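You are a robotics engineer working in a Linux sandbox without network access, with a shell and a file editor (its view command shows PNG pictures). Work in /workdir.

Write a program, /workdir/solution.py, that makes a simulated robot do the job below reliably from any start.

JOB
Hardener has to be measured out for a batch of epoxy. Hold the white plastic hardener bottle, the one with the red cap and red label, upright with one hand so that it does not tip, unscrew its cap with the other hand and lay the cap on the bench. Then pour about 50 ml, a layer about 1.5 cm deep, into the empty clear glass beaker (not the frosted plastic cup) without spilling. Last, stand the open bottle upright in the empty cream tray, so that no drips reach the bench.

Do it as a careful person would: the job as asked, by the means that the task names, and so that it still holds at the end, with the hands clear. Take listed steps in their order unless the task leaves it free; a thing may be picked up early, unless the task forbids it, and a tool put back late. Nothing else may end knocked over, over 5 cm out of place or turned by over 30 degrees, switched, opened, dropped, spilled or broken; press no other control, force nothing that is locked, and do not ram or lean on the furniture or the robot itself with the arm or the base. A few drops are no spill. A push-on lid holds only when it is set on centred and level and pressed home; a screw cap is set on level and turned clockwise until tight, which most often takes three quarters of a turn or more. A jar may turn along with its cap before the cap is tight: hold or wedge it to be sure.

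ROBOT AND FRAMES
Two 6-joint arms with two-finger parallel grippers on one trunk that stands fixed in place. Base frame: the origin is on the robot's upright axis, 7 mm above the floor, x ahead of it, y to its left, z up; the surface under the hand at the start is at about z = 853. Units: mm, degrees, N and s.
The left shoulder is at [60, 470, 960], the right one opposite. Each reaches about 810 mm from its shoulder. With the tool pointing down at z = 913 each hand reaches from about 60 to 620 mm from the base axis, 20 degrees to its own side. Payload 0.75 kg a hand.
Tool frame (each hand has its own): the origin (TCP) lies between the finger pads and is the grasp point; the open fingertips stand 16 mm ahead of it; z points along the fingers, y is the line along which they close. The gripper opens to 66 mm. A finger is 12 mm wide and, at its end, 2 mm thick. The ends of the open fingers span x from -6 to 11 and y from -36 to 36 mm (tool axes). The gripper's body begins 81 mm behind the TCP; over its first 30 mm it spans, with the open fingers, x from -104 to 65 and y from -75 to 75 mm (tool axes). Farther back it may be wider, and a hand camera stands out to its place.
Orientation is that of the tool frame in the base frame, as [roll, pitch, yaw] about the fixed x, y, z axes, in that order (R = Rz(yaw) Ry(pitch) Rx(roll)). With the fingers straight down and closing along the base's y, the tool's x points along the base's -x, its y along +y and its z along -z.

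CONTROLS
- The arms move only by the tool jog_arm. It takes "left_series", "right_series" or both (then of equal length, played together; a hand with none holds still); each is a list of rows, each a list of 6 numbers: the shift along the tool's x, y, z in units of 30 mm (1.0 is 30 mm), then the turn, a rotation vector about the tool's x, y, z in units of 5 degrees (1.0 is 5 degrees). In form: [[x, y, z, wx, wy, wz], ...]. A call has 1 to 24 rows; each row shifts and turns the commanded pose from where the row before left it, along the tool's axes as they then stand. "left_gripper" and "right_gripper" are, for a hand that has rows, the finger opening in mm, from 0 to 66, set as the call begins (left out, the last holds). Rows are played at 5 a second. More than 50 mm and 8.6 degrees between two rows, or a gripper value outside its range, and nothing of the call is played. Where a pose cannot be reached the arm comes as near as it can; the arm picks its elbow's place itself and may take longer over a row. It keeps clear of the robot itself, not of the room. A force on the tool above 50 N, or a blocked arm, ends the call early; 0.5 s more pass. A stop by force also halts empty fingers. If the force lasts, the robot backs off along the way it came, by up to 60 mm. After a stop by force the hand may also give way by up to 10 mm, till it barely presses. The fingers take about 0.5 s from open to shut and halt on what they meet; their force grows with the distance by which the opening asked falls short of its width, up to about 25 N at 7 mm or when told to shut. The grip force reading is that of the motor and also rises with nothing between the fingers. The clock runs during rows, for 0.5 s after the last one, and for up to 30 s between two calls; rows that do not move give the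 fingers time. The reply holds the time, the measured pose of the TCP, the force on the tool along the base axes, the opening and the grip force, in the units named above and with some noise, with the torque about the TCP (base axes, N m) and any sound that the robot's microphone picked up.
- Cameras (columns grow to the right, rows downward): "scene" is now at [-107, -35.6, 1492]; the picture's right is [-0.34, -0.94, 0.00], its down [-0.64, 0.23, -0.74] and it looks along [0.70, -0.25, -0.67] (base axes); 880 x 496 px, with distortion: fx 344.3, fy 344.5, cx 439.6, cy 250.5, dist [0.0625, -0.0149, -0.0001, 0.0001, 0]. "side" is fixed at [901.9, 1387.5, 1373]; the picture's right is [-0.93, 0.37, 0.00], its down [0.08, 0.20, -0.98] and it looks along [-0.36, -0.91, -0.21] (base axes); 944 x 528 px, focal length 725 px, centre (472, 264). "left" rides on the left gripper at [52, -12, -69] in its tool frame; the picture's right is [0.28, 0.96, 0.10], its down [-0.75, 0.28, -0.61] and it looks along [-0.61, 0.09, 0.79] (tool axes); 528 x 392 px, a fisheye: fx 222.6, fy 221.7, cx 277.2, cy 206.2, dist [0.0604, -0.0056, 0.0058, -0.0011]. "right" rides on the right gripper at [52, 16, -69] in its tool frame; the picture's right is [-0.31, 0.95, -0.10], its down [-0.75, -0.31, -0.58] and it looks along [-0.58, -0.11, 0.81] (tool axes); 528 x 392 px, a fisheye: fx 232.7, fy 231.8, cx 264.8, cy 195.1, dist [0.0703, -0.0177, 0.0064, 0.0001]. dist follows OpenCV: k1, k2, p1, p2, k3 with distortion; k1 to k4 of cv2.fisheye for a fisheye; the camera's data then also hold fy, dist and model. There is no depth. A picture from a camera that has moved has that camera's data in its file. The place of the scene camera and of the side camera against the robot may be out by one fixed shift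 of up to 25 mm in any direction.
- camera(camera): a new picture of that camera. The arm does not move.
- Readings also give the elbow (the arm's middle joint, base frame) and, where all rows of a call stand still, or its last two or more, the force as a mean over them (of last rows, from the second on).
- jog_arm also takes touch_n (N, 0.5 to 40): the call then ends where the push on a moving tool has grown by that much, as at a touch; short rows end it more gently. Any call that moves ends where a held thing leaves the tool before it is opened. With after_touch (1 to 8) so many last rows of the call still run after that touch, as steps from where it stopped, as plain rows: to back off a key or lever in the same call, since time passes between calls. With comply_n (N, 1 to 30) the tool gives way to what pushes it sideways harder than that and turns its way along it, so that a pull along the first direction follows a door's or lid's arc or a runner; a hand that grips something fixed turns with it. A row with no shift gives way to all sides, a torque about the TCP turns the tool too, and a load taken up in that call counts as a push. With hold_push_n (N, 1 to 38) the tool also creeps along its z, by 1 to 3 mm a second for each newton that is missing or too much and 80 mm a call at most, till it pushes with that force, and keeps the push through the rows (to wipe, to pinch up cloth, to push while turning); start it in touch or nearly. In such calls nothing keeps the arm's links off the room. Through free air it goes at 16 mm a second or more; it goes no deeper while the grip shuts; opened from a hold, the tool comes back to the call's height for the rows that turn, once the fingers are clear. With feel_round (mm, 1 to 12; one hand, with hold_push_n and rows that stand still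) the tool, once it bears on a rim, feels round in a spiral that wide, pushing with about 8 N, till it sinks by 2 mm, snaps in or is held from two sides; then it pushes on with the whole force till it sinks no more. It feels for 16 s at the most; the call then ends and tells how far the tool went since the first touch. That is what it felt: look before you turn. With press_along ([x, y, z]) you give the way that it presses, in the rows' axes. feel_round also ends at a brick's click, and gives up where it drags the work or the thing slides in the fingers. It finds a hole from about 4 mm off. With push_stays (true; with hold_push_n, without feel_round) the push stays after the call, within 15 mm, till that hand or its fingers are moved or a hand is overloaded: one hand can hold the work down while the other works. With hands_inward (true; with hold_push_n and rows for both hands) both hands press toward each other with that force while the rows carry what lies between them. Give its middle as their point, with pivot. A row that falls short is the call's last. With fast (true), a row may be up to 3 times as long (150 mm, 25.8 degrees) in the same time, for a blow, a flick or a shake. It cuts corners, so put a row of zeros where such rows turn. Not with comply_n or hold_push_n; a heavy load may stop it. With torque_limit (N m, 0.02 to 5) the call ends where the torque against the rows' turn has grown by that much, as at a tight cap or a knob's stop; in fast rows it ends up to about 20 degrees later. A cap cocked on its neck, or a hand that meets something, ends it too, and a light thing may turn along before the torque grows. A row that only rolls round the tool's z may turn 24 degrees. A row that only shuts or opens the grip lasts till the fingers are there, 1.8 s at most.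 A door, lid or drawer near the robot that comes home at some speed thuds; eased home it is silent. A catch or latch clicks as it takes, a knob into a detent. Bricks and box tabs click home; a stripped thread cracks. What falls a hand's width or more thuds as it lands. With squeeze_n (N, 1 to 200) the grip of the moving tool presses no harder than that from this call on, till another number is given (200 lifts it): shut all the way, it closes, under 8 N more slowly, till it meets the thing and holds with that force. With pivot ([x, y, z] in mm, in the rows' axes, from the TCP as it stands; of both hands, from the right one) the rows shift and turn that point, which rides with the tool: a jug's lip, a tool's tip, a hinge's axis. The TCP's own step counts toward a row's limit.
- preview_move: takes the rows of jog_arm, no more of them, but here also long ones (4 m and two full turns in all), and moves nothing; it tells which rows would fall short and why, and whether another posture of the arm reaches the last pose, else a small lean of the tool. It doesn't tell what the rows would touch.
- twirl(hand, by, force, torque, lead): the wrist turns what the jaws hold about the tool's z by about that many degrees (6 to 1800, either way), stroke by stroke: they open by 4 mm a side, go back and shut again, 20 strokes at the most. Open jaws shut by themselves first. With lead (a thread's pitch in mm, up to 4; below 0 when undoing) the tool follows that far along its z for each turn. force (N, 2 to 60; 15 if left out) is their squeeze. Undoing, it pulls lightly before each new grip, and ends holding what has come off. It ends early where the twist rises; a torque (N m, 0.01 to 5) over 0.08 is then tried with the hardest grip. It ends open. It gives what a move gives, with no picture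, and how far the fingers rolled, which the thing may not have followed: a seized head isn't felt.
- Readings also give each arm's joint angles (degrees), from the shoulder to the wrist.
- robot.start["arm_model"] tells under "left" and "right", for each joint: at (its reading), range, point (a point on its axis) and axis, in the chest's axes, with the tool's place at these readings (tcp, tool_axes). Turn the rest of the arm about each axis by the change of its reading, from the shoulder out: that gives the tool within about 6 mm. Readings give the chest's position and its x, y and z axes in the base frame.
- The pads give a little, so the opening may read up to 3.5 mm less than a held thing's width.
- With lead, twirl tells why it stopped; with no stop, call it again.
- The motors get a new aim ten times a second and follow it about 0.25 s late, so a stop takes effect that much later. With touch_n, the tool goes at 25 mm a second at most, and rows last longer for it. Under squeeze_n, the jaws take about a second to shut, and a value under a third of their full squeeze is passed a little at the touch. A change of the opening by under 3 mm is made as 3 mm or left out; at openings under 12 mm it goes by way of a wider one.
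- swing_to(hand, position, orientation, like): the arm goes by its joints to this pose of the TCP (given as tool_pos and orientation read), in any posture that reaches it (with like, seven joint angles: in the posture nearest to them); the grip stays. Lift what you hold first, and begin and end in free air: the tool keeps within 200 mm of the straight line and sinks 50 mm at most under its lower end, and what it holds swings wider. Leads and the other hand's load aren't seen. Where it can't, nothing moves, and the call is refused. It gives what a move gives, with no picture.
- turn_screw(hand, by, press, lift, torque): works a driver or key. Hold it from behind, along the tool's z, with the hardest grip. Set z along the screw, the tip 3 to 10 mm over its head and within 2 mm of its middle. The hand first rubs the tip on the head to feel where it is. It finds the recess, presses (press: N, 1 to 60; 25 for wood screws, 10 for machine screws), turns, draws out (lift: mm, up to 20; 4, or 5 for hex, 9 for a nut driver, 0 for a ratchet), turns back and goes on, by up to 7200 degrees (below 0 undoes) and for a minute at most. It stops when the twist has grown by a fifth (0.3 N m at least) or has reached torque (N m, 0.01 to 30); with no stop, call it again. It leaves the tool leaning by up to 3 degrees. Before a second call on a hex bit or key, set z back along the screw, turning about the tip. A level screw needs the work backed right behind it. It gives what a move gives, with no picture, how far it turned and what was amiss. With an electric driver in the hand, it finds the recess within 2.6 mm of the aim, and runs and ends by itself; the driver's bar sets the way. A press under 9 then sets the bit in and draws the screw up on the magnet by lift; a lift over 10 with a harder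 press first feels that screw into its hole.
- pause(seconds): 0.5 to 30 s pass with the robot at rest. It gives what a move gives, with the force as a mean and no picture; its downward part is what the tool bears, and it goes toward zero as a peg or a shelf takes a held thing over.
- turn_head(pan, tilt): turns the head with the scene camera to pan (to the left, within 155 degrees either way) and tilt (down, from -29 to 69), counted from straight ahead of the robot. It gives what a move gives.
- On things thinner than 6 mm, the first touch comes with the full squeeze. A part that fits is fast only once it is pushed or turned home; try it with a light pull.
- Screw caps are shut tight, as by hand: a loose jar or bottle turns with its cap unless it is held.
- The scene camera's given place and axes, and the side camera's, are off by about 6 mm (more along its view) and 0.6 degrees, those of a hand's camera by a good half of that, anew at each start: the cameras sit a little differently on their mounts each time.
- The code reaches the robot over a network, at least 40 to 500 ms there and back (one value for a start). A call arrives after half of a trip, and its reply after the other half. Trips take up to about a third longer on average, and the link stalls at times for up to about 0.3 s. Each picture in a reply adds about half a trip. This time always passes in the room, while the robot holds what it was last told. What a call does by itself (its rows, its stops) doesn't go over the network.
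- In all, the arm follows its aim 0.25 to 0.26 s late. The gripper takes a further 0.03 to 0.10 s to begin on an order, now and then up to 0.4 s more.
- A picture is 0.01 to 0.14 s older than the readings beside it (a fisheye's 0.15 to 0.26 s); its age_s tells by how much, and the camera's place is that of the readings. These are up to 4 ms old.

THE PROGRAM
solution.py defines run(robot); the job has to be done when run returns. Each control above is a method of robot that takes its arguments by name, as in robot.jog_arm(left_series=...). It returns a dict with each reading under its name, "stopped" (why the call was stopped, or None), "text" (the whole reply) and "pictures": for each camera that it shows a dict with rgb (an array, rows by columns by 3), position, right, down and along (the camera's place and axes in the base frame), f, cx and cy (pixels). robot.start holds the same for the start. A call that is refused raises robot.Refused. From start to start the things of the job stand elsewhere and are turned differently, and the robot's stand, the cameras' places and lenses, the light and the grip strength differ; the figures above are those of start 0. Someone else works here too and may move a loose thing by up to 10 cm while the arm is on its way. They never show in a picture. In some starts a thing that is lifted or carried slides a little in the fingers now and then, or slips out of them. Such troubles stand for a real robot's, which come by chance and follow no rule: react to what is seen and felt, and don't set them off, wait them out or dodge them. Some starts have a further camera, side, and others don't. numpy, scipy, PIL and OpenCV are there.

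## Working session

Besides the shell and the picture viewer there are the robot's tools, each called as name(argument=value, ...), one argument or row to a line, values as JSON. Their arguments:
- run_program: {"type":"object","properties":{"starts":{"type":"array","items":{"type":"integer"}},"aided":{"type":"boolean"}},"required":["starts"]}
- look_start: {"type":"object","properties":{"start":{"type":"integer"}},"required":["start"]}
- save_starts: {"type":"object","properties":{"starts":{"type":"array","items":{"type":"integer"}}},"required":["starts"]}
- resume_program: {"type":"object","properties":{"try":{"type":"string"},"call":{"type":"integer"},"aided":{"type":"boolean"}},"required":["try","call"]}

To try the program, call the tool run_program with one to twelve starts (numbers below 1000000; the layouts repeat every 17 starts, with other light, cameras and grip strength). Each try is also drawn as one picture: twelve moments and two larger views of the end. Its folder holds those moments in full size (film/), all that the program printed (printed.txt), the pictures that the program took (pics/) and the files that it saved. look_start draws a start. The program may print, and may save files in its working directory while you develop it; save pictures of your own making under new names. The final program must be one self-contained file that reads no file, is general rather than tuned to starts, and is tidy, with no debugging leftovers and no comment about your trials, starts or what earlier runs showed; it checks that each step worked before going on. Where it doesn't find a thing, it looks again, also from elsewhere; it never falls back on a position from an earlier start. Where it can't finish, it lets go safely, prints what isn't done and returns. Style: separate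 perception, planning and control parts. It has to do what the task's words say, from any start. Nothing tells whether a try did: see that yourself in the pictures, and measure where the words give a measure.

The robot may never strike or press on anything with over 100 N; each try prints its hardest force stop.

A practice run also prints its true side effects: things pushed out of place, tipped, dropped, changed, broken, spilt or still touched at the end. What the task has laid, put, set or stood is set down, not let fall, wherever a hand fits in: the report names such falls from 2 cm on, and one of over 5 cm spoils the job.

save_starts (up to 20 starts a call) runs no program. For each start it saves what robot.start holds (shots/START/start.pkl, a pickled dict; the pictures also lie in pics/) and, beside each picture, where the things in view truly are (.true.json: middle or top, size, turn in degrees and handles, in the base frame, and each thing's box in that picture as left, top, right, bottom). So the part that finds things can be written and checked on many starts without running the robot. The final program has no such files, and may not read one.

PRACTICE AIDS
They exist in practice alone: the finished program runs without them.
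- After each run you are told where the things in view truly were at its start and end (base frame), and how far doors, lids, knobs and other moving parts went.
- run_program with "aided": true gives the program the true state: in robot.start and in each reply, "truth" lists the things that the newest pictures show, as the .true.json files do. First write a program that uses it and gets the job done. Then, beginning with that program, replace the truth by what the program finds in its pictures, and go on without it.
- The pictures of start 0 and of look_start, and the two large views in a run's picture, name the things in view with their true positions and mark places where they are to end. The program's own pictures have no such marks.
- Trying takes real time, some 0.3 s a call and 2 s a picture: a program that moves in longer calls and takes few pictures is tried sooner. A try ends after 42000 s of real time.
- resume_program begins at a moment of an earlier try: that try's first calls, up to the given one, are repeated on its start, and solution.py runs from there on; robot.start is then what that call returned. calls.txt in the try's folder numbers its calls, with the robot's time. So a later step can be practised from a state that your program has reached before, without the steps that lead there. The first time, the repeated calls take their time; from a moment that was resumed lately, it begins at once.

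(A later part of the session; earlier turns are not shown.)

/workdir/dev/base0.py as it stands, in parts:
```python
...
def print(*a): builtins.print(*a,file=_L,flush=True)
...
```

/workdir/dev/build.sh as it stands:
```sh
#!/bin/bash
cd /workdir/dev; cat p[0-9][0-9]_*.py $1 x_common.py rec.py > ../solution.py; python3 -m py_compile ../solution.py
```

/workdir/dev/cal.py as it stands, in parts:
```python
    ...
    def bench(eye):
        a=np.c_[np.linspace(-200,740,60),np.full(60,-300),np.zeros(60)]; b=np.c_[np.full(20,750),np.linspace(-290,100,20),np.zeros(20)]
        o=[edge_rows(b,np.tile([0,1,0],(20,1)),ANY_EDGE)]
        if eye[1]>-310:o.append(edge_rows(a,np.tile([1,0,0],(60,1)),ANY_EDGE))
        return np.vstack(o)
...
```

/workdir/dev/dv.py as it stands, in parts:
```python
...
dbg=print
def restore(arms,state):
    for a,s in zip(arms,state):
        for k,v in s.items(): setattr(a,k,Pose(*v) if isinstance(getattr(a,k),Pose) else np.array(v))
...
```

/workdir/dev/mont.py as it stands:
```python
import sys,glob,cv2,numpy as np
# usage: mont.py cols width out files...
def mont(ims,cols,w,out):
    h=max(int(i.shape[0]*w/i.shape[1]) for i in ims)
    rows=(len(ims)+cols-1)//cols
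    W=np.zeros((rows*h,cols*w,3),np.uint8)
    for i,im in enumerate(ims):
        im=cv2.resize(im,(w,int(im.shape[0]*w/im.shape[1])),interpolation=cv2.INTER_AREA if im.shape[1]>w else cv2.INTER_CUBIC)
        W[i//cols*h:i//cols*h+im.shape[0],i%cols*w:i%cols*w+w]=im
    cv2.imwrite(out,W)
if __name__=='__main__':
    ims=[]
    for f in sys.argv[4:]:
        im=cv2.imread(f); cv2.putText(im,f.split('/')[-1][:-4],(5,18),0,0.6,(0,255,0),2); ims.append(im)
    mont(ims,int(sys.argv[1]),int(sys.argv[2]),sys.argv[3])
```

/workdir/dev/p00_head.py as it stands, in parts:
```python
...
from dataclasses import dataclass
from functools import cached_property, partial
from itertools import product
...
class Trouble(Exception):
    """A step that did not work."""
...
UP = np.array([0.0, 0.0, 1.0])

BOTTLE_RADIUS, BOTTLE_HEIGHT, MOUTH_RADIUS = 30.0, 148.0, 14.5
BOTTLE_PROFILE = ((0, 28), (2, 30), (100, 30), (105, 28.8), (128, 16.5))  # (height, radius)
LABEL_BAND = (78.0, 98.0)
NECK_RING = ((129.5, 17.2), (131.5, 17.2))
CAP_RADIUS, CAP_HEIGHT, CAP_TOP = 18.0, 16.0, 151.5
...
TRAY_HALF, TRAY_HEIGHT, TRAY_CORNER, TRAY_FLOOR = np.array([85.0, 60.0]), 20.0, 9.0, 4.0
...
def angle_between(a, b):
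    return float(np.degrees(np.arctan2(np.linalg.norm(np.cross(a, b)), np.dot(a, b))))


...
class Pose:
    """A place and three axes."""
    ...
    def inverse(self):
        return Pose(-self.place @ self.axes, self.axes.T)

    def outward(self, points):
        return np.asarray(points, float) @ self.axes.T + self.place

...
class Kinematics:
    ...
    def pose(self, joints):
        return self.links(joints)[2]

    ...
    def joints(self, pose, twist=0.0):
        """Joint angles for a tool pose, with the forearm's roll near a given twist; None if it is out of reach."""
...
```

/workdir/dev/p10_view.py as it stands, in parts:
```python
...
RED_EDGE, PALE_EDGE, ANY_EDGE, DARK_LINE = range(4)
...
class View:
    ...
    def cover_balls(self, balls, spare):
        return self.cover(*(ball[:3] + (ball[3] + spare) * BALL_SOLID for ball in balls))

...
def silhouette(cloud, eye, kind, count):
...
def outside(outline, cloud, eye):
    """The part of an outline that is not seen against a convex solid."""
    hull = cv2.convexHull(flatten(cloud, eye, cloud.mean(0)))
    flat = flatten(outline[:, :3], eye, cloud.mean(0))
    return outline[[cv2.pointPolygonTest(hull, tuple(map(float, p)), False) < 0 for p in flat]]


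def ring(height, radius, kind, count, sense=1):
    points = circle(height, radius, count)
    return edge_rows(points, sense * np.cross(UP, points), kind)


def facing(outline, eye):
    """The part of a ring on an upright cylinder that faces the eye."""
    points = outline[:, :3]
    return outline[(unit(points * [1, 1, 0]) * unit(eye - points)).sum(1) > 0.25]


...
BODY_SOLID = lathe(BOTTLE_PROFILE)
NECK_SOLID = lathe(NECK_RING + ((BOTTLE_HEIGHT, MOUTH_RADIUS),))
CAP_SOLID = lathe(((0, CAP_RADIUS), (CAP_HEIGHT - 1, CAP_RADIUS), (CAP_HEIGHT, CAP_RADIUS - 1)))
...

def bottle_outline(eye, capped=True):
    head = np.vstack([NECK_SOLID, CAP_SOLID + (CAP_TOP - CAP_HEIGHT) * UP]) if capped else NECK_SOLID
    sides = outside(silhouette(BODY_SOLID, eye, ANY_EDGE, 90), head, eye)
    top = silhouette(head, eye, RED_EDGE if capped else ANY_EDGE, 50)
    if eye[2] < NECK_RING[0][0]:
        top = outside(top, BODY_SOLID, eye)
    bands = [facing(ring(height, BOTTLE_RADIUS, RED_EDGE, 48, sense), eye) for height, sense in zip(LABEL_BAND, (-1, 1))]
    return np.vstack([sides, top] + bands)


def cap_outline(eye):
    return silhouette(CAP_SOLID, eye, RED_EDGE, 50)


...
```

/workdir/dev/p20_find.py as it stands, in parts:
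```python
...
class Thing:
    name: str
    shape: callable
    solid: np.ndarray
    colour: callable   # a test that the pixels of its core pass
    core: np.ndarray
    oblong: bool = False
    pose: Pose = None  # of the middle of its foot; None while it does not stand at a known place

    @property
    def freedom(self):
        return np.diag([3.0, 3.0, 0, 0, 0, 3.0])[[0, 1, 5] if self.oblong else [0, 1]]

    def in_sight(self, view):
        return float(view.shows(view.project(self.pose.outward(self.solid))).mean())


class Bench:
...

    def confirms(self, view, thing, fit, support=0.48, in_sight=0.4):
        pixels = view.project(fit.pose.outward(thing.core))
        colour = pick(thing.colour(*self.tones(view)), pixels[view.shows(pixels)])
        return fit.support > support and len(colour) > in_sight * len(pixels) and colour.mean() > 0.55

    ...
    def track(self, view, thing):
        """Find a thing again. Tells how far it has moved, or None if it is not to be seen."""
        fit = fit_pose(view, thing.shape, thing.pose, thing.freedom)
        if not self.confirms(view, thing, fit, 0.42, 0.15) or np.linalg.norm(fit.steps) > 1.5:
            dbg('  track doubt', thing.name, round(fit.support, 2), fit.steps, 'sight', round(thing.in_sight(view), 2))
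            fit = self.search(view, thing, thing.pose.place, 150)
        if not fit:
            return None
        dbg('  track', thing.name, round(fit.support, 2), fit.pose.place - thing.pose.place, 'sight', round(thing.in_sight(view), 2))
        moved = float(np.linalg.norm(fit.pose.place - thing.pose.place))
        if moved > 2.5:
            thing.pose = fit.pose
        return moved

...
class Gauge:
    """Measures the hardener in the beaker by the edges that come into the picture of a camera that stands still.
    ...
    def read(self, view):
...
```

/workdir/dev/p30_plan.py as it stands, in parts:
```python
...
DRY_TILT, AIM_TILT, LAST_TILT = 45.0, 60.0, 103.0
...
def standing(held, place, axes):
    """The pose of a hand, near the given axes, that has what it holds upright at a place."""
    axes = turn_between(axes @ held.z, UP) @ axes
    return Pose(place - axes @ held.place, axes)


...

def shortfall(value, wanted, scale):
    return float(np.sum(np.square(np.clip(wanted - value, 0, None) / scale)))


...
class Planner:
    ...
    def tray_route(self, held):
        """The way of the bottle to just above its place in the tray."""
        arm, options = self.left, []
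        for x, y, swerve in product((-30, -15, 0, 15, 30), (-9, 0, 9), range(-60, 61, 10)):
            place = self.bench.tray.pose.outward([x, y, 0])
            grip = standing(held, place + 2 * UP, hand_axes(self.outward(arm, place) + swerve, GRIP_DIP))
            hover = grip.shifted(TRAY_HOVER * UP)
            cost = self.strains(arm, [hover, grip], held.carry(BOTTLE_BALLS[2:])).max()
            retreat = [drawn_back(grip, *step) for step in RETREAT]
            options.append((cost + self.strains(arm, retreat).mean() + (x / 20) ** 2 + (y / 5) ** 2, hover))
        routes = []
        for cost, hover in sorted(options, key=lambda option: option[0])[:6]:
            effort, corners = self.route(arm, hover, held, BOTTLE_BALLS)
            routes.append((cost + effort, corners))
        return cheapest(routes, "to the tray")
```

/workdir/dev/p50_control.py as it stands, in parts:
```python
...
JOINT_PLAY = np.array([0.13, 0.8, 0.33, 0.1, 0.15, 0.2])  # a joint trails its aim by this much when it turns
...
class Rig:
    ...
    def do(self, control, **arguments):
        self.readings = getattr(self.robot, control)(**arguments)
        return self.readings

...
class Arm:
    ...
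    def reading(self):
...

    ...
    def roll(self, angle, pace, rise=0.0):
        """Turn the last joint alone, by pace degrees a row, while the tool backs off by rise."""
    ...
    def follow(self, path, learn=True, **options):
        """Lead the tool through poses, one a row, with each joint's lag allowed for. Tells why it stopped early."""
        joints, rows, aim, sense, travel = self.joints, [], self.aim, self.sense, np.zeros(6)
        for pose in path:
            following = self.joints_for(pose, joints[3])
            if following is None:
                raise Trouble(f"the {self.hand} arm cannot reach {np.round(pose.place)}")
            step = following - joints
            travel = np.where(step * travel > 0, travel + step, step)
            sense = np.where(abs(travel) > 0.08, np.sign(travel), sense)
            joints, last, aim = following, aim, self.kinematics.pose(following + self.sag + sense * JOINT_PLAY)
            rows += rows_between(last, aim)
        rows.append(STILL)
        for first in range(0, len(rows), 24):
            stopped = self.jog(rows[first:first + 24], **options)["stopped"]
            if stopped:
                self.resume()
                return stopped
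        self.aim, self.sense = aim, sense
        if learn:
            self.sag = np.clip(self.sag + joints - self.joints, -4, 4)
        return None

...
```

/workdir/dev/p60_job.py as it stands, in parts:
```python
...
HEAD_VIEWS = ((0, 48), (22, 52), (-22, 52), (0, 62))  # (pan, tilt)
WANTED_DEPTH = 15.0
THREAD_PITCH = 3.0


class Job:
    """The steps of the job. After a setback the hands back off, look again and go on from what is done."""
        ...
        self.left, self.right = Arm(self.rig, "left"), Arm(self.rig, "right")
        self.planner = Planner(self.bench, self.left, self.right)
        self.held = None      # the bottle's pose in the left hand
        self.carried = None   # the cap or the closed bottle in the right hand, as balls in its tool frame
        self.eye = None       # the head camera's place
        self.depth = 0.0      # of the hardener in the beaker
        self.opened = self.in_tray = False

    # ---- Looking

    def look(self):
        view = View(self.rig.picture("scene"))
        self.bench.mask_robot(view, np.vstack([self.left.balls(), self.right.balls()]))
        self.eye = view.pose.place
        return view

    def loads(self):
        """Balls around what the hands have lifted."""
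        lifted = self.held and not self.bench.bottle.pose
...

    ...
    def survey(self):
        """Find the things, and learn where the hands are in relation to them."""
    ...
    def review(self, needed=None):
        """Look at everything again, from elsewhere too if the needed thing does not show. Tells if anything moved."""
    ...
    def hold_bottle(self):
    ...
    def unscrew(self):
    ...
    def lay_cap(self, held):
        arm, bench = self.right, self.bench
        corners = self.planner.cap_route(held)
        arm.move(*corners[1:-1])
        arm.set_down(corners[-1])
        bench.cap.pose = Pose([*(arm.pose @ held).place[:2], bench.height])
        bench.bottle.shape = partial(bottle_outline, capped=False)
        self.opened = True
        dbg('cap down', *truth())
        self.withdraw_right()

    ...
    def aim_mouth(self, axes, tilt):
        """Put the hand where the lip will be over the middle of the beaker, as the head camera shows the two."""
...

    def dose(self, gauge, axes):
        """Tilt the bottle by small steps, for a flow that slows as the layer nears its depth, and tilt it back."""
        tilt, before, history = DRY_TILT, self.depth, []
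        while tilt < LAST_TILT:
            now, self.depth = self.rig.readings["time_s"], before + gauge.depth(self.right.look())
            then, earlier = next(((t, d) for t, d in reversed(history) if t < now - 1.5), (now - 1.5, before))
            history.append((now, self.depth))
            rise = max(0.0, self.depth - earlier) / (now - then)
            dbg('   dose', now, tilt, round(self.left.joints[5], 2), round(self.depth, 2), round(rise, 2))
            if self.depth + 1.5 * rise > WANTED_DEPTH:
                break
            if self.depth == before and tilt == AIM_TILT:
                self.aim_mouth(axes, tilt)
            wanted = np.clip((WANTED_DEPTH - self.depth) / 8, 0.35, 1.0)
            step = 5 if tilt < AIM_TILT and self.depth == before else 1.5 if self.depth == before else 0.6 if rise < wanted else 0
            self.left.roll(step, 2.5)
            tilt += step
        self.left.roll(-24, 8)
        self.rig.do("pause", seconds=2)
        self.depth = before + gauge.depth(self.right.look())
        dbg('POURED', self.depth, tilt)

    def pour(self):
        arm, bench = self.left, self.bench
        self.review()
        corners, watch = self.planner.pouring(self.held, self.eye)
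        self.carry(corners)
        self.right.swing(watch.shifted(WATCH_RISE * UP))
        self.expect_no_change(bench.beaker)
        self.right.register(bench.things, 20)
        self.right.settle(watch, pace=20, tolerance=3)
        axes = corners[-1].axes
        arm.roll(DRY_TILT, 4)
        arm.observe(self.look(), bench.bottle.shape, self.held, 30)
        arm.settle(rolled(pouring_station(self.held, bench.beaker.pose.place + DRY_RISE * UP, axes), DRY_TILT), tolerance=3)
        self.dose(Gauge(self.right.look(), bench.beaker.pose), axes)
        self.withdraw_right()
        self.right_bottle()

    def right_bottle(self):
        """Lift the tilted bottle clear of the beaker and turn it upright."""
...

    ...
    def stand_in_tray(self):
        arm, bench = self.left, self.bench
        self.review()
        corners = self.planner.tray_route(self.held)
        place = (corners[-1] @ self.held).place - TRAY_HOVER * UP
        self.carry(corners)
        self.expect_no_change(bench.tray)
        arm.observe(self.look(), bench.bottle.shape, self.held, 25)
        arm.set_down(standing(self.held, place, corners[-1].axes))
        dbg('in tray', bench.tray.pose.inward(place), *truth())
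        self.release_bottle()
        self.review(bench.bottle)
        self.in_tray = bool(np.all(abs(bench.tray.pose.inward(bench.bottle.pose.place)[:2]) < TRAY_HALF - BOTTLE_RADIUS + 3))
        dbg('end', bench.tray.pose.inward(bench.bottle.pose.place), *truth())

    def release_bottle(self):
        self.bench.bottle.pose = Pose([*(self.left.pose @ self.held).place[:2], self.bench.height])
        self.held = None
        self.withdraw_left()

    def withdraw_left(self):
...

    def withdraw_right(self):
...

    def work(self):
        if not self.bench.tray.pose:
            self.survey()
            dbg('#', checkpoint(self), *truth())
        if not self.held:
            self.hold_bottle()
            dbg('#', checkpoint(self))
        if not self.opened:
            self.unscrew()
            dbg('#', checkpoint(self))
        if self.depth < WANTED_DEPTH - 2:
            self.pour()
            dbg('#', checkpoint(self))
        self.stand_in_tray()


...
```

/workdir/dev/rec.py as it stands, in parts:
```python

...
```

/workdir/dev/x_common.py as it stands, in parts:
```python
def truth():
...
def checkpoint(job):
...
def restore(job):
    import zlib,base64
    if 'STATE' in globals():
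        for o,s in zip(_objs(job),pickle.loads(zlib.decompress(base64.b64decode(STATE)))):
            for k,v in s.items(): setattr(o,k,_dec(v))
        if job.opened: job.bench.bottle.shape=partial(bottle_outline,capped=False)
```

View /tmp/a.png

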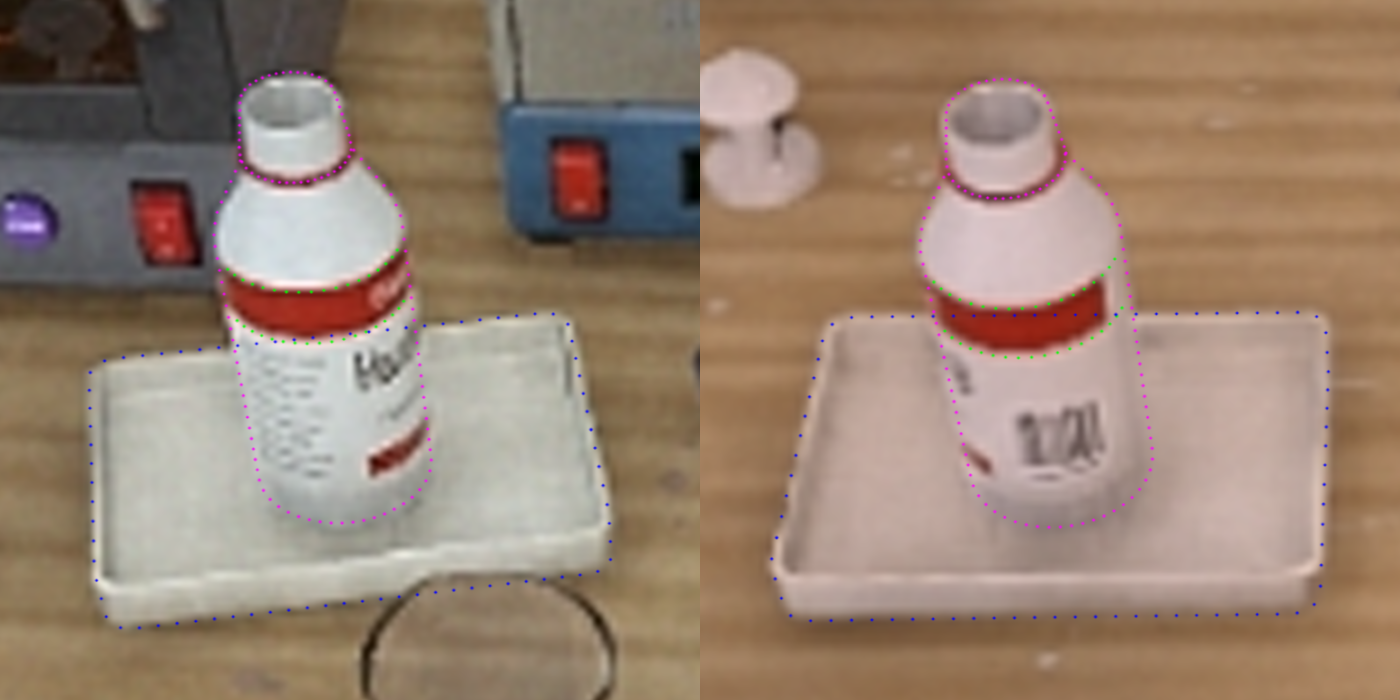

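```bash
cd /workdir/dev; cat > ed.py <<'E'
def sub(f,*pairs):
    s=open(f).read()
    for a,b in zip(pairs[::2],pairs[1::2]):
        assert s.count(a)==1,(f,s.count(a),a)
        s=s.replace(a,b)
    open(f,'w').write(s)
def span(f,first,following,new):
    s=open(f).read(); assert s.count(first)==1,(s.count(first),first)
    i=s.index(first); j=s.index(following,i+len(first)) if following else len(s)
    open(f,'w').write(s[:i]+new+s[j:])
E
python3 - <<'E'
from ed import *
span('p10_view.py','def bottle_outline','def cap_outline','''def bottle_outline(eye, capped=True):
    head = np.vstack([NECK_SOLID, CAP_SOLID + (CAP_TOP - CAP_HEIGHT) * UP]) if capped else NECK_SOLID
    sides = outside(silhouette(BODY_SOLID, eye, ANY_EDGE, 90), head, eye)
    top = silhouette(head, eye, RED_EDGE if capped else ANY_EDGE, 50)
    if eye[2] < NECK_RING[0][0]:
        top = outside(top, BODY_SOLID, eye)
    if not capped:
        top = np.vstack([top[top[:, 2] > NECK_RING[1][0] + 1], facing(ring(*NECK_RING[1], DARK_LINE, 48), eye)])
    bands = [facing(ring(height, BOTTLE_RADIUS, RED_EDGE, 48, sense), eye) for height, sense in zip(LABEL_BAND, (-1, 1))]
    return np.vstack([sides, top] + bands)


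''')
sub('p20_find.py',
'''    oblong: bool = False
''','''    oblong: bool = False
    support: float = 0.48  # the share of its outline that a picture has to confirm
''',
'def confirms(self, view, thing, fit, support=0.48, in_sight=0.4):','def confirms(self, view, thing, fit, credit=0.0, in_sight=0.4):',
'return fit.support > support and','return fit.support + credit > thing.support and',
'self.confirms(view, thing, fit, 0.42, 0.15)','self.confirms(view, thing, fit, 0.06, 0.15)')
sub('p30_plan.py',
'''def shortfall(''','''@cache
def capacities():
    """Tilts, and how much the bottle keeps at each."""
    inside = np.mgrid[-29:30:2, -29:30:2, 3:BOTTLE_HEIGHT:2].reshape(3, -1).T
    heights, radii = np.transpose(BOTTLE_PROFILE + ((BOTTLE_HEIGHT, MOUTH_RADIUS),))
    inside = inside[np.hypot(*inside.T[:2]) < np.interp(inside[:, 2], heights, radii - BOTTLE_WALL)]
    x, _, z = (inside - [MOUTH_RADIUS - BOTTLE_WALL, 0, BOTTLE_HEIGHT]).T
    return np.sort(np.degrees(np.arctan2(-z, -x))), np.arange(len(x), 0, -1) * 0.008


def tilt_step(tilt, amount):
    """The further tilt that lets an amount out of a bottle that is about to run."""
    tilts, kept = capacities()
    return float(np.interp(amount - np.interp(tilt, tilts, kept), -kept, tilts) - tilt)


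def shortfall(''',
'place = self.bench.tray.pose.outward([x, y, 0])\n            grip = standing(held, place + 2 * UP,','place = self.bench.tray.pose.outward([x, y, TRAY_FLOOR])\n            grip = standing(held, place,')
sub('p00_head.py','BOTTLE_RADIUS, BOTTLE_HEIGHT, MOUTH_RADIUS = 30.0, 148.0, 14.5','BOTTLE_RADIUS, BOTTLE_HEIGHT, BOTTLE_WALL, MOUTH_RADIUS = 30.0, 148.0, 1.5, 14.5','import cached_property','import cache, cached_property')
sub('p50_control.py','''        if learn:
''','''        dbg('SAG', self.hand, int(learn), len(rows), *np.round([*self.joints, *(self.sag + joints - self.joints + sense * JOINT_PLAY), *sense, *travel, self.width], 2))
        if learn:
''')
span('p60_job.py','    def dose(self','    def pour(self','''    def expect_beaker(self):
        view = self.look()
        view.hidden |= view.cover_balls(self.loads(), 5)
        moved = self.bench.track(view, self.bench.beaker)
        if moved is None or moved > 8:
            raise Trouble("the beaker is not where it stood")

    def dose(self, gauge, tilt):
        """Tilt the bottle by sips, each when the last has run out, until the layer is deep enough. Tells the tilt."""
        history, sipped = [], -np.inf
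        while tilt < LAST_TILT and len(history) < 150:
            now, self.depth = self.rig.readings["time_s"], gauge.read(self.right.look())
            then, earlier = next(((t, d) for t, d in reversed(history) if t < now - 1.0), (now - 1.0, self.depth))
            history.append((now, self.depth))
            rise, missing = max(0.0, self.depth - earlier) / (now - then), WANTED_DEPTH - self.depth
            dbg('   dose', now, round(tilt, 1), round(self.left.joints[5], 2), round(self.depth, 2), round(rise, 2))
            if missing - 0.7 * rise < 0.8:
                break
            if self.depth and (now - sipped < 1.5 or missing < 7 * rise):
                self.rig.do("pause", seconds=0.5)
                continue
            if not self.depth:
                self.expect_beaker()
            step = min(tilt_step(tilt, np.clip(missing, 4, 8) if self.depth else 15), 4)
            self.left.roll(step, 2)
            tilt, sipped = tilt + step, self.rig.readings["time_s"]
        return tilt

''')
sub('p60_job.py','''        self.dose(Gauge(self.right.look(), bench.beaker.pose), axes)
''','''        gauge, tilt = Gauge(self.right.look(), bench.beaker.pose.place, self.depth), AIM_TILT
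        dbg('GAUGE', mark_gauge(self))
        arm.roll(AIM_TILT - DRY_TILT, 2)
        self.aim_mouth(axes, tilt)
        for _ in range(3):
            try:
                tilt = self.dose(gauge, tilt) - TILT_BACK
            finally:
                arm.roll(-TILT_BACK, 6)
            self.rig.do("pause", seconds=2)
            self.depth = gauge.read(self.right.look())
            dbg('POURED', self.depth, tilt)
            if self.poured:
                break
        arm.roll(AIM_TILT - tilt, 3)
''',
'''WANTED_DEPTH = 15.0
''','''WANTED_DEPTH = 15.0
TILT_BACK = 6.0  # ends the flow
''',
'''    # ---- Looking
''','''    @property
    def poured(self):
        return self.depth > WANTED_DEPTH - 1.6

    # ---- Looking
''',
'''        self.release_bottle()
        self.review(bench.bottle)
''','''        self.release_bottle(TRAY_FLOOR)
        self.review(bench.bottle)
''',
'''    def release_bottle(self):
        self.bench.bottle.pose = Pose([*(self.left.pose @ self.held).place[:2], self.bench.height])''','''    def release_bottle(self, floor=0.0):
        self.bench.bottle.pose = Pose([*(self.left.pose @ self.held).place[:2], self.bench.height + floor])''',
'bench.bottle.shape = partial(bottle_outline, capped=False)','bench.bottle.shape, bench.bottle.support = partial(bottle_outline, capped=False), 0.36')
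span('p60_job.py','    def work(self',None,'''    def back_off(self):
        self.withdraw_right()
        if not self.held:
            self.withdraw_left()
        elif angle_between((self.left.pose @ self.held).z, UP) > 20:
            self.right_bottle()
        self.review()

    def work(self):
        if not self.bench.tray.pose:
            self.survey()
            dbg('#', checkpoint(self), *truth())
        if not self.held:
            self.hold_bottle()
            dbg('#', checkpoint(self))
        if not self.opened:
            self.unscrew()
            dbg('#', checkpoint(self))
        if not self.poured:
            self.pour()
            dbg('#', checkpoint(self))
        self.stand_in_tray()


def run(robot):
    job = Job(robot)
    dbg('#', restore(job))
    for attempt in range(4):
        try:
            if attempt:
                job.back_off()
            job.work()
            break
        except (Trouble, robot.Refused) as trouble:
            dbg('SETBACK', len(REC.log), trouble, *truth())
            print("Setback:", trouble)
    print(f"Depth {job.depth:.1f} mm, in tray: {job.in_tray}")
''')
sub('x_common.py',"if job.opened: job.bench.bottle.shape","if job.opened: job.bench.bottle.shape")
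open('x_common.py','a').write('''def mark_gauge(job):
    R=job.right; c=R.pose@R.mount@R.reading.inverse(); n=len(REC.log)-1
    pickle.dump(dict(corr=(c.place,c.axes),beaker=job.bench.beaker.pose.place,first=n,depth=job.depth),open(f'gauge{n}.pkl','wb')); return n
''')
E
./build.sh; python3 -c "
from dv import *
print([(t,round(tilt_step(t,15),2),round(tilt_step(t,4),2)) for t in (60,65,70,75,80,85,88,89.5,90,92,95,100)])"; python3 v1.py
```

```text
[(60, 5.48, 1.75), (65, 3.84, 1.18), (70, 2.47, 0.68), (75, 1.63, 0.44), (80, 1.44, 0.38), (85, 1.51, 0.38), (88, 2.0, 0.35), (89.5, 1.45, 0.5), (90, 2.47, 1.09), (92, 1.95, 0.52), (95, 3.43, 0.64), (100, 8.03, 4.04)]
0.5656387604111995 [4.3 1.3 0. ]
[np.float32(-0.24763145), np.float32(0.10658197), np.float32(0.2690745)]
0.4733736488105256 [3.8 2.4 0. ]
[np.float32(-0.36730924), np.float32(0.0880104), np.float32(0.25612772)]
```

```bash
cd /workdir/dev; python3 - <<'E'
from ed import *
sub('p30_plan.py','np.mgrid[-29:30:2, -29:30:2, 3:BOTTLE_HEIGHT:2]','np.mgrid[-29:29:0.2, -29:30:2, 3:BOTTLE_HEIGHT:2.5]','np.arange(len(x), 0, -1) * 0.008','np.arange(len(x), 0, -1) / 1000')
E
./build.sh; python3 -c "
from dv import *
print([(t,round(tilt_step(t,15),2),round(tilt_step(t,4),2)) for t in (60,65,70,75,80,85,88,89.5,90,92,95,100)])"
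```

```text
[(60, 5.49, 1.71), (65, 3.86, 1.17), (70, 2.53, 0.74), (75, 1.61, 0.44), (80, 1.46, 0.39), (85, 1.48, 0.43), (88, 1.59, 0.42), (89.5, 1.65, 0.42), (90, 1.78, 0.51), (92, 1.91, 0.49), (95, 3.51, 0.66), (100, 8.23, 4.09)]
```

run_program(
  starts=[45,46,47,48,49,50,51,52],
  aided=true,
)

```text
start 45: the program ran to its end; ended at 481 s after 371 calls; force stops 0; side effects: none; picture: runs/011_start45/film.png
truly, at the start (base frame, mm): hardener bottle middle [403.0, -152.0, 940.0], turned -148.0 degrees; resin bench top [599.0, 359.0, 866.0], turned -83.0 degrees; lab beaker middle [437.0, 168.0, 913.0], turned 97.0 degrees; finished tray middle [654.0, 136.0, 876.0], turned -11.0 degrees; hardener bottle cap middle [403.0, -152.0, 1009.0], turned -148.0 degrees; robot print middle [595.0, 480.0, 893.0], turned -53.0 degrees; mushroom print middle [569.0, 340.0, 889.0], turned -74.0 degrees; owl print middle [586.0, 559.0, 896.0], turned -83.0 degrees; tower print middle [565.0, 690.0, 898.0], turned -3.0 degrees; serpent print middle [648.0, 408.0, 895.0], turned -25.0 degrees
truly, at the end (base frame, mm): hardener bottle middle [652.0, 136.0, 944.0], turned -147.0 degrees; resin bench top [599.0, 359.0, 866.0], turned -83.0 degrees; lab beaker middle [454.0, 66.0, 913.0], turned 91.0 degrees; finished tray middle [654.0, 136.0, 876.0], turned -11.0 degrees; hardener bottle cap middle [441.0, -293.0, 874.0], turned 27.0 degrees; mushroom print middle [569.0, 340.0, 889.0], turned -74.0 degrees; robot print middle [595.0, 480.0, 893.0], turned -53.0 degrees
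truly, parts that move: print drawer slides from 0 (shut) to 330 (open) mm: 0 at the start, 0 to 0 on the way, 0 at the end; glove drawer slides from 0 (shut) to 330 (open) mm: 0 at the start, 0 to 0 on the way, 0 at the end; fume filter door turns from 0 (shut) to 110 (open) degrees: 0 at the start, 0 to 0 on the way, 0 at the end; fume filter speed dial turns from 0 (shut) to 120 (open) degrees: 0 at the start, 0 to 0 on the way, 0 at the end; curing box door turns from 0 (shut) to 110 (open) degrees: 0 at the start, 0 to 0 on the way, 0 at the end; curing box power switch turns from -12 (shut) to 12 (open) degrees: -12 at the start, -12 to -12 on the way, -12 at the end; curing box start key slides from 0 (shut) to 3 (open) mm: -0 at the start, -0 to -0 on the way, -0 at the end; ultrasonic cleaner power switch turns from -12 (shut) to 12 (open) degrees: -12 at the start, -12 to -12 on the way, -12 at the end
Setback: the beaker is not where it stood
Depth 12.8 mm, in tray: True

start 46: the program ran to its end; ended at 201 s after 146 calls; force stops 0; side effects: hardener bottle is still touched; picture: runs/011_start46/film.png
truly, at the start (base frame, mm): hardener bottle middle [455.0, -71.0, 925.0], turned 87.0 degrees; resin bench top [590.0, 327.0, 851.0], turned -84.0 degrees; lab beaker middle [429.0, 24.0, 898.0], turned -105.0 degrees; finished tray middle [654.0, 129.0, 861.0], turned 101.0 degrees; hardener bottle cap middle [455.0, -71.0, 994.0], turned 87.0 degrees; mushroom print middle [551.0, 274.0, 875.0], turned -2.0 degrees
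truly, at the end (base frame, mm): hardener bottle middle [340.0, -125.0, 925.0], turned 107.0 degrees; resin bench top [590.0, 327.0, 851.0], turned -84.0 degrees; lab beaker middle [429.0, 24.0, 898.0], turned -105.0 degrees; finished tray middle [654.0, 129.0, 861.0], turned 101.0 degrees; hardener bottle cap middle [337.0, -125.0, 998.0], turned -101.0 degrees; sponge middle [606.0, -134.0, 865.0]; glove drawer middle [499.0, -181.0, 715.0], slid to 0.0 (shut 0.0, open 330.0); measuring cup middle [651.0, -229.0, 888.0], turned -84.0 degrees; brass nozzle block middle [666.0, -121.0, 865.0], turned -125.0 degrees; airbrush cup middle [720.0, -58.0, 865.0], turned -32.0 degrees; fresh carbon cartridge middle [677.0, -368.0, 916.0], turned -84.0 degrees
truly, parts that move: glove drawer slides from 0 (shut) to 330 (open) mm: 0 at the start, 0 to 0 on the way, 0 at the end; ultrasonic cleaner start key slides from 0 (shut) to 3 (open) mm: -0 at the start, -0 to -0 on the way, -0 at the end; ultrasonic cleaner power switch turns from -12 (shut) to 12 (open) degrees: -12 at the start, -12 to -12 on the way, -12 at the end; curing box power switch turns from -12 (shut) to 12 (open) degrees: -12 at the start, -12 to -12 on the way, -12 at the end
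Setback: the cap is not loose yet
Setback: the right hand was stopped: stopped in row 6 (right hand): the held thing left the tool; the commanded pose is now the measured one
Setback: the right hand does not see the bottle where it stood
Setback: the right hand does not see the bottle where it stood
Depth 0.0 mm, in tray: False

start 47: the program ran to its end; ended at 345 s after 231 calls; force stops 0; side effects: none; picture: runs/011_start47/film.png
truly, at the start (base frame, mm): hardener bottle middle [328.0, -195.0, 941.0], turned -163.0 degrees; resin bench top [552.0, 343.0, 867.0], turned -91.0 degrees; lab beaker middle [390.0, 119.0, 914.0], turned -159.0 degrees; finished tray middle [538.0, 64.0, 877.0], turned -174.0 degrees; hardener bottle cap middle [328.0, -195.0, 1011.0], turned -146.0 degrees; serpent print middle [501.0, 384.0, 896.0], turned -75.0 degrees; measuring cup middle [541.0, -217.0, 905.0], turned -91.0 degrees; sponge middle [508.0, -116.0, 881.0]; robot print middle [564.0, 463.0, 895.0], turned -61.0 degrees; fresh carbon cartridge middle [548.0, -357.0, 932.0], turned -91.0 degrees; owl print middle [566.0, 543.0, 897.0], turned -91.0 degrees; mushroom print middle [506.0, 261.0, 891.0], turned -59.0 degrees; brass nozzle block middle [600.0, -104.0, 881.0], turned -56.0 degrees; airbrush cup middle [574.0, -28.0, 881.0], turned -91.0 degrees; tower print middle [563.0, 675.0, 900.0], turned -11.0 degrees; glove drawer middle [396.0, -149.0, 731.0], slid to 0.0 (shut 0.0, open 330.0)
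truly, at the end (base frame, mm): hardener bottle middle [537.0, 61.0, 945.0], turned 156.0 degrees; resin bench top [552.0, 343.0, 867.0], turned -91.0 degrees; lab beaker middle [390.0, 119.0, 914.0], turned -159.0 degrees; finished tray middle [538.0, 64.0, 877.0], turned -174.0 degrees; hardener bottle cap middle [332.0, -353.0, 875.0], turned 30.0 degrees; fresh carbon cartridge middle [548.0, -357.0, 932.0], turned -91.0 degrees; serpent print middle [501.0, 384.0, 896.0], turned -75.0 degrees; mushroom print middle [506.0, 261.0, 891.0], turned -59.0 degrees; robot print middle [564.0, 463.0, 895.0], turned -61.0 degrees; measuring cup middle [541.0, -217.0, 905.0], turned -91.0 degrees; owl print middle [566.0, 543.0, 897.0], turned -91.0 degrees; print drawer middle [406.0, 391.0, 731.0], slid to 0.0 (shut 0.0, open 330.0); sponge middle [508.0, -116.0, 881.0]
truly, parts that move: glove drawer slides from 0 (shut) to 330 (open) mm: 0 at the start, 0 to 0 on the way, 0 at the end; print drawer slides from 0 (shut) to 330 (open) mm: 0 at the start, 0 to 0 on the way, 0 at the end; ultrasonic cleaner start key slides from 0 (shut) to 3 (open) mm: -0 at the start, -0 to -0 on the way, -0 at the end; fume filter speed dial turns from 0 (shut) to 120 (open) degrees: 0 at the start, 0 to 0 on the way, 0 at the end; fume filter door turns from 0 (shut) to 110 (open) degrees: 0 at the start, 0 to 0 on the way, 0 at the end; curing box door turns from 0 (shut) to 110 (open) degrees: 0 at the start, 0 to 0 on the way, 0 at the end; curing box power switch turns from -12 (shut) to 12 (open) degrees: -12 at the start, -12 to -12 on the way, -12 at the end; curing box start key slides from 0 (shut) to 3 (open) mm: -0 at the start, -0 to -0 on the way, -0 at the end
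Setback: the beaker is not where it stood
Depth 15.0 mm, in tray: True

start 48: the program ran to its end; ended at 262 s after 200 calls; force stops 0; side effects: none; picture: runs/011_start48/film.png
truly, at the start (base frame, mm): hardener bottle middle [395.0, -133.0, 932.0], turned 100.0 degrees; resin bench top [575.0, 445.0, 858.0], turned -85.0 degrees; lab beaker middle [490.0, 80.0, 906.0], turned 72.0 degrees; finished tray middle [573.0, 228.0, 868.0], turned 141.0 degrees; hardener bottle cap middle [395.0, -133.0, 1002.0], turned 100.0 degrees; fresh carbon cartridge middle [580.0, -264.0, 923.0], turned -100.0 degrees; sponge middle [581.0, -16.0, 873.0]; airbrush cup middle [608.0, 48.0, 873.0], turned -55.0 degrees; measuring cup middle [662.0, -150.0, 896.0], turned -123.0 degrees
truly, at the end (base frame, mm): hardener bottle middle [559.0, 235.0, 936.0], turned 138.0 degrees; resin bench top [575.0, 445.0, 858.0], turned -85.0 degrees; lab beaker middle [490.0, 80.0, 906.0], turned 72.0 degrees; finished tray middle [573.0, 228.0, 868.0], turned 141.0 degrees; hardener bottle cap middle [390.0, -293.0, 866.0], turned -84.0 degrees; mushroom print middle [535.0, 396.0, 882.0], turned -70.0 degrees; serpent print middle [564.0, 464.0, 888.0], turned -85.0 degrees; fresh carbon cartridge middle [580.0, -264.0, 923.0], turned -100.0 degrees; robot print middle [575.0, 565.0, 886.0], turned -55.0 degrees
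truly, parts that move: print drawer slides from 0 (shut) to 330 (open) mm: 0 at the start, 0 to 0 on the way, 0 at the end; glove drawer slides from 0 (shut) to 330 (open) mm: 0 at the start, 0 to 0 on the way, 0 at the end; ultrasonic cleaner start key slides from 0 (shut) to 3 (open) mm: -0 at the start, -0 to -0 on the way, -0 at the end; fume filter speed dial turns from 0 (shut) to 120 (open) degrees: 0 at the start, 0 to 0 on the way, 0 at the end; fume filter door turns from 0 (shut) to 110 (open) degrees: 0 at the start, 0 to 0 on the way, 0 at the end; ultrasonic cleaner lid turns from 0 (shut) to 100 (open) degrees: -0 at the start, -0 to -0 on the way, -0 at the end; ultrasonic cleaner power switch turns from -12 (shut) to 12 (open) degrees: -12 at the start, -12 to -12 on the way, -12 at the end; curing box door turns from 0 (shut) to 110 (open) degrees: 0 at the start, 0 to 0 on the way, 0 at the end
Depth 14.2 mm, in tray: True

start 49: the program ran to its end; ended at 317 s after 238 calls; force stops 0; side effects: none; picture: runs/011_start49/film.png
truly, at the start (base frame, mm): hardener bottle middle [418.0, -82.0, 928.0], turned -156.0 degrees; resin bench top [600.0, 325.0, 854.0], turned -95.0 degrees; lab beaker middle [355.0, 156.0, 901.0], turned 2.0 degrees; finished tray middle [619.0, 106.0, 864.0], turned -52.0 degrees; hardener bottle cap middle [418.0, -82.0, 997.0], turned -156.0 degrees; sponge middle [526.0, -130.0, 868.0]; measuring cup middle [552.0, -233.0, 891.0], turned -95.0 degrees; mushroom print middle [520.0, 277.0, 878.0], turned -51.0 degrees; brass nozzle block middle [566.0, -84.0, 868.0], turned -77.0 degrees; airbrush cup middle [563.0, -28.0, 868.0], turned -136.0 degrees
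truly, at the end (base frame, mm): hardener bottle middle [598.0, 114.0, 932.0], turned -165.0 degrees; resin bench top [600.0, 325.0, 854.0], turned -95.0 degrees; lab beaker middle [355.0, 156.0, 901.0], turned 2.0 degrees; finished tray middle [619.0, 106.0, 864.0], turned -52.0 degrees; hardener bottle cap middle [376.0, -276.0, 862.0], turned 27.0 degrees; fresh carbon cartridge middle [550.0, -373.0, 919.0], turned -95.0 degrees; mushroom print middle [520.0, 277.0, 878.0], turned -51.0 degrees; measuring cup middle [552.0, -233.0, 891.0], turned -95.0 degrees
truly, parts that move: glove drawer slides from 0 (shut) to 330 (open) mm: 0 at the start, 0 to 0 on the way, 0 at the end; ultrasonic cleaner start key slides from 0 (shut) to 3 (open) mm: -0 at the start, -0 to -0 on the way, -0 at the end; fume filter door turns from 0 (shut) to 110 (open) degrees: 0 at the start, 0 to 0 on the way, 0 at the end; fume filter speed dial turns from 0 (shut) to 120 (open) degrees: 0 at the start, 0 to 0 on the way, 0 at the end; ultrasonic cleaner power switch turns from -12 (shut) to 12 (open) degrees: -12 at the start, -12 to -12 on the way, -12 at the end; curing box door turns from 0 (shut) to 110 (open) degrees: 0 at the start, 0 to 0 on the way, 0 at the end; curing box power switch turns from -12 (shut) to 12 (open) degrees: -12 at the start, -12 to -12 on the way, -12 at the end; curing box start key slides from 0 (shut) to 3 (open) mm: -0 at the start, -0 to -0 on the way, -0 at the end
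Depth 15.0 mm, in tray: True

start 50: the program ran to its end; ended at 327 s after 222 calls; force stops 0; side effects: hardener bottle is still touched; picture: runs/011_start50/film.png
truly, at the start (base frame, mm): hardener bottle middle [353.0, -129.0, 926.0], turned -89.0 degrees; resin bench top [564.0, 378.0, 852.0], turned -91.0 degrees; lab beaker middle [300.0, 208.0, 899.0], turned -35.0 degrees; finished tray middle [588.0, 156.0, 862.0], turned -62.0 degrees; hardener bottle cap middle [353.0, -129.0, 996.0], turned -8.0 degrees; measuring cup middle [556.0, -182.0, 889.0], turned -91.0 degrees; sponge middle [523.0, -82.0, 866.0]; fresh carbon cartridge middle [564.0, -323.0, 917.0], turned -91.0 degrees; airbrush cup middle [550.0, -12.0, 866.0], turned -130.0 degrees; brass nozzle block middle [588.0, -53.0, 866.0], turned -91.0 degrees
truly, at the end (base frame, mm): hardener bottle middle [589.0, 147.0, 989.0], turned -16.0 degrees; resin bench top [564.0, 378.0, 852.0], turned -91.0 degrees; lab beaker middle [300.0, 208.0, 899.0], turned -35.0 degrees; finished tray middle [588.0, 156.0, 862.0], turned -62.0 degrees; curing box power switch middle [710.0, 225.0, 891.0], turned to -12.0 degrees (shut -12.0, open 12.0); curing box door middle [706.0, 317.0, 1036.0], turned to 0.0 degrees (shut 0.0, open 110.0); ultrasonic cleaner power switch middle [748.0, 80.0, 887.0], turned to -12.0 degrees (shut -12.0, open 12.0); curing box start key middle [711.0, 275.0, 891.0], slid to -0.0 (shut 0.0, open 3.0); airbrush cup middle [550.0, -12.0, 866.0], turned -130.0 degrees; mushroom print middle [590.0, 327.0, 875.0], turned 12.0 degrees; brass nozzle block middle [588.0, -53.0, 866.0], turned -91.0 degrees; ultrasonic cleaner lid middle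 [816.0, 14.0, 992.0], turned to -0.0 degrees (shut 0.0, open 100.0); ultrasonic cleaner start key middle [747.0, -45.0, 887.0], slid to -0.0 (shut 0.0, open 3.0); sponge middle [523.0, -82.0, 866.0]; ultrasonic cleaner middle [819.0, 14.0, 919.0], turned -91.0 degrees; serpent print middle [508.0, 396.0, 881.0], turned -126.0 degrees
truly, parts that move: print drawer slides from 0 (shut) to 330 (open) mm: 0 at the start, 0 to 0 on the way, 0 at the end; glove drawer slides from 0 (shut) to 330 (open) mm: 0 at the start, 0 to 0 on the way, 0 at the end; ultrasonic cleaner start key slides from 0 (shut) to 3 (open) mm: -0 at the start, -0 to -0 on the way, -0 at the end; fume filter speed dial turns from 0 (shut) to 120 (open) degrees: 0 at the start, 0 to 0 on the way, 0 at the end; fume filter door turns from 0 (shut) to 110 (open) degrees: 0 at the start, 0 to 0 on the way, 0 at the end; curing box door turns from 0 (shut) to 110 (open) degrees: 0 at the start, 0 to 0 on the way, 0 at the end; curing box power switch turns from -12 (shut) to 12 (open) degrees: -12 at the start, -12 to -12 on the way, -12 at the end; curing box start key slides from 0 (shut) to 3 (open) mm: -0 at the start, -0 to -0 on the way, -0 at the end
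Setback: the tray is not to be seen
Setback: the tray is not to be seen
Setback: the tray is not to be seen
Setback: the tray is not to be seen
Depth 14.5 mm, in tray: False

start 51: the program ran to its end; ended at 293 s after 259 calls; force stops 0; side effects: hardener bottle was dropped, not set down; picture: runs/011_start51/film.png
truly, at the start (base frame, mm): hardener bottle middle [365.0, -132.0, 927.0], turned 24.0 degrees; resin bench top [524.0, 284.0, 853.0], turned -90.0 degrees; lab beaker middle [365.0, 122.0, 900.0], turned -163.0 degrees; finished tray middle [544.0, 81.0, 863.0], turned 58.0 degrees; hardener bottle cap middle [365.0, -132.0, 996.0], turned 24.0 degrees; sponge middle [489.0, -176.0, 867.0]; measuring cup middle [524.0, -276.0, 890.0], turned -90.0 degrees; mushroom print middle [479.0, 203.0, 876.0], turned -1.0 degrees; brass nozzle block middle [554.0, -146.0, 867.0], turned -90.0 degrees; serpent print middle [466.0, 294.0, 882.0], turned -51.0 degrees; fresh carbon cartridge middle [534.0, -416.0, 918.0], turned -90.0 degrees; airbrush cup middle [587.0, -87.0, 867.0], turned -91.0 degrees; curing box door middle [667.0, 226.0, 1037.0], turned to 0.0 degrees (shut 0.0, open 110.0); glove drawer middle [378.0, -211.0, 717.0], slid to 0.0 (shut 0.0, open 330.0)
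truly, at the end (base frame, mm): hardener bottle middle [381.0, -147.0, 927.0], turned 28.0 degrees; lab beaker middle [365.0, 122.0, 900.0], turned -163.0 degrees; finished tray middle [544.0, 81.0, 863.0], turned 58.0 degrees; mushroom print middle [479.0, 203.0, 876.0], turned -1.0 degrees; serpent print middle [466.0, 294.0, 882.0], turned -51.0 degrees; robot print middle [534.0, 404.0, 880.0], turned -60.0 degrees; curing box door middle [667.0, 226.0, 1037.0], turned to 0.0 degrees (shut 0.0, open 110.0); curing box start key middle [673.0, 185.0, 892.0], slid to -0.0 (shut 0.0, open 3.0); sponge middle [489.0, -176.0, 867.0]; curing box power switch middle [672.0, 135.0, 892.0], turned to -12.0 degrees (shut -12.0, open 12.0); print drawer middle [378.0, 329.0, 717.0], slid to 0.0 (shut 0.0, open 330.0); curing box timer dial middle [665.0, 325.0, 890.0], turned to 0.0 degrees (shut 0.0, open 120.0); glove drawer middle [378.0, -211.0, 717.0], slid to 0.0 (shut 0.0, open 330.0); airbrush cup middle [587.0, -87.0, 867.0], turned -91.0 degrees; brass nozzle block middle [554.0, -146.0, 867.0], turned -90.0 degrees; owl print middle [534.0, 484.0, 883.0], turned -90.0 degrees
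truly, parts that move: curing box door turns from 0 (shut) to 110 (open) degrees: 0 at the start, 0 to 0 on the way, 0 at the end; glove drawer slides from 0 (shut) to 330 (open) mm: 0 at the start, 0 to 0 on the way, 0 at the end; print drawer slides from 0 (shut) to 330 (open) mm: 0 at the start, 0 to 0 on the way, 0 at the end; ultrasonic cleaner start key slides from 0 (shut) to 3 (open) mm: -0 at the start, -0 to -0 on the way, -0 at the end; ultrasonic cleaner power switch turns from -12 (shut) to 12 (open) degrees: -12 at the start, -12 to -12 on the way, -12 at the end; curing box power switch turns from -12 (shut) to 12 (open) degrees: -12 at the start, -12 to -12 on the way, -12 at the end; fume filter speed dial turns from 0 (shut) to 120 (open) degrees: 0 at the start, 0 to 0 on the way, 0 at the end; fume filter door turns from 0 (shut) to 110 (open) degrees: 0 at the start, 0 to 0 on the way, 0 at the end
Setback: the left hand was stopped: stopped in row 16 (left hand): the held thing left the tool; the commanded pose is now the measured one
Setback: something on the bench has been moved
Setback: the left hand met no surface
Setback: the beaker is not where it stood
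Depth 0.0 mm, in tray: False

start 52: the program ran to its end; ended at 515 s after 321 calls; force stops 0; side effects: none; picture: runs/011_start52/film.png
truly, at the start (base frame, mm): hardener bottle middle [438.0, -144.0, 930.0], turned -87.0 degrees; resin bench top [562.0, 442.0, 856.0], turned -91.0 degrees; lab beaker middle [392.0, 157.0, 904.0], turned 54.0 degrees; finished tray middle [590.0, 205.0, 866.0], turned -114.0 degrees; hardener bottle cap middle [438.0, -144.0, 1000.0], turned -87.0 degrees; measuring cup middle [534.0, -138.0, 894.0], turned -147.0 degrees; sponge middle [522.0, -18.0, 871.0]; fresh carbon cartridge middle [564.0, -258.0, 921.0], turned -91.0 degrees
truly, at the end (base frame, mm): hardener bottle middle [592.0, 205.0, 934.0], turned -56.0 degrees; resin bench top [562.0, 442.0, 856.0], turned -91.0 degrees; lab beaker middle [390.0, 155.0, 904.0], turned 52.0 degrees; finished tray middle [590.0, 205.0, 866.0], turned -114.0 degrees; hardener bottle cap middle [359.0, -280.0, 864.0], turned 93.0 degrees; mushroom print middle [519.0, 369.0, 880.0], turned -44.0 degrees; serpent print middle [552.0, 462.0, 886.0], turned -91.0 degrees; fresh carbon cartridge middle [564.0, -258.0, 921.0], turned -91.0 degrees; robot print middle [573.0, 561.0, 884.0], turned -61.0 degrees
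truly, parts that move: print drawer slides from 0 (shut) to 330 (open) mm: 0 at the start, 0 to 0 on the way, 0 at the end; glove drawer slides from 0 (shut) to 330 (open) mm: 0 at the start, 0 to 0 on the way, 0 at the end; fume filter door turns from 0 (shut) to 110 (open) degrees: 0 at the start, 0 to 0 on the way, 0 at the end; ultrasonic cleaner start key slides from 0 (shut) to 3 (open) mm: -0 at the start, -0 to -0 on the way, -0 at the end; fume filter speed dial turns from 0 (shut) to 120 (open) degrees: 0 at the start, 0 to 0 on the way, 0 at the end; ultrasonic cleaner power switch turns from -12 (shut) to 12 (open) degrees: -12 at the start, -12 to -12 on the way, -12 at the end; ultrasonic cleaner lid turns from 0 (shut) to 100 (open) degrees: -0 at the start, -0 to -0 on the way, -0 at the end; curing box door turns from 0 (shut) to 110 (open) degrees: 0 at the start, 0 to 0 on the way, 0 at the end
Setback: the beaker is not where it stood
Setback: something on the bench has been moved
Depth 14.0 mm, in tray: True
```

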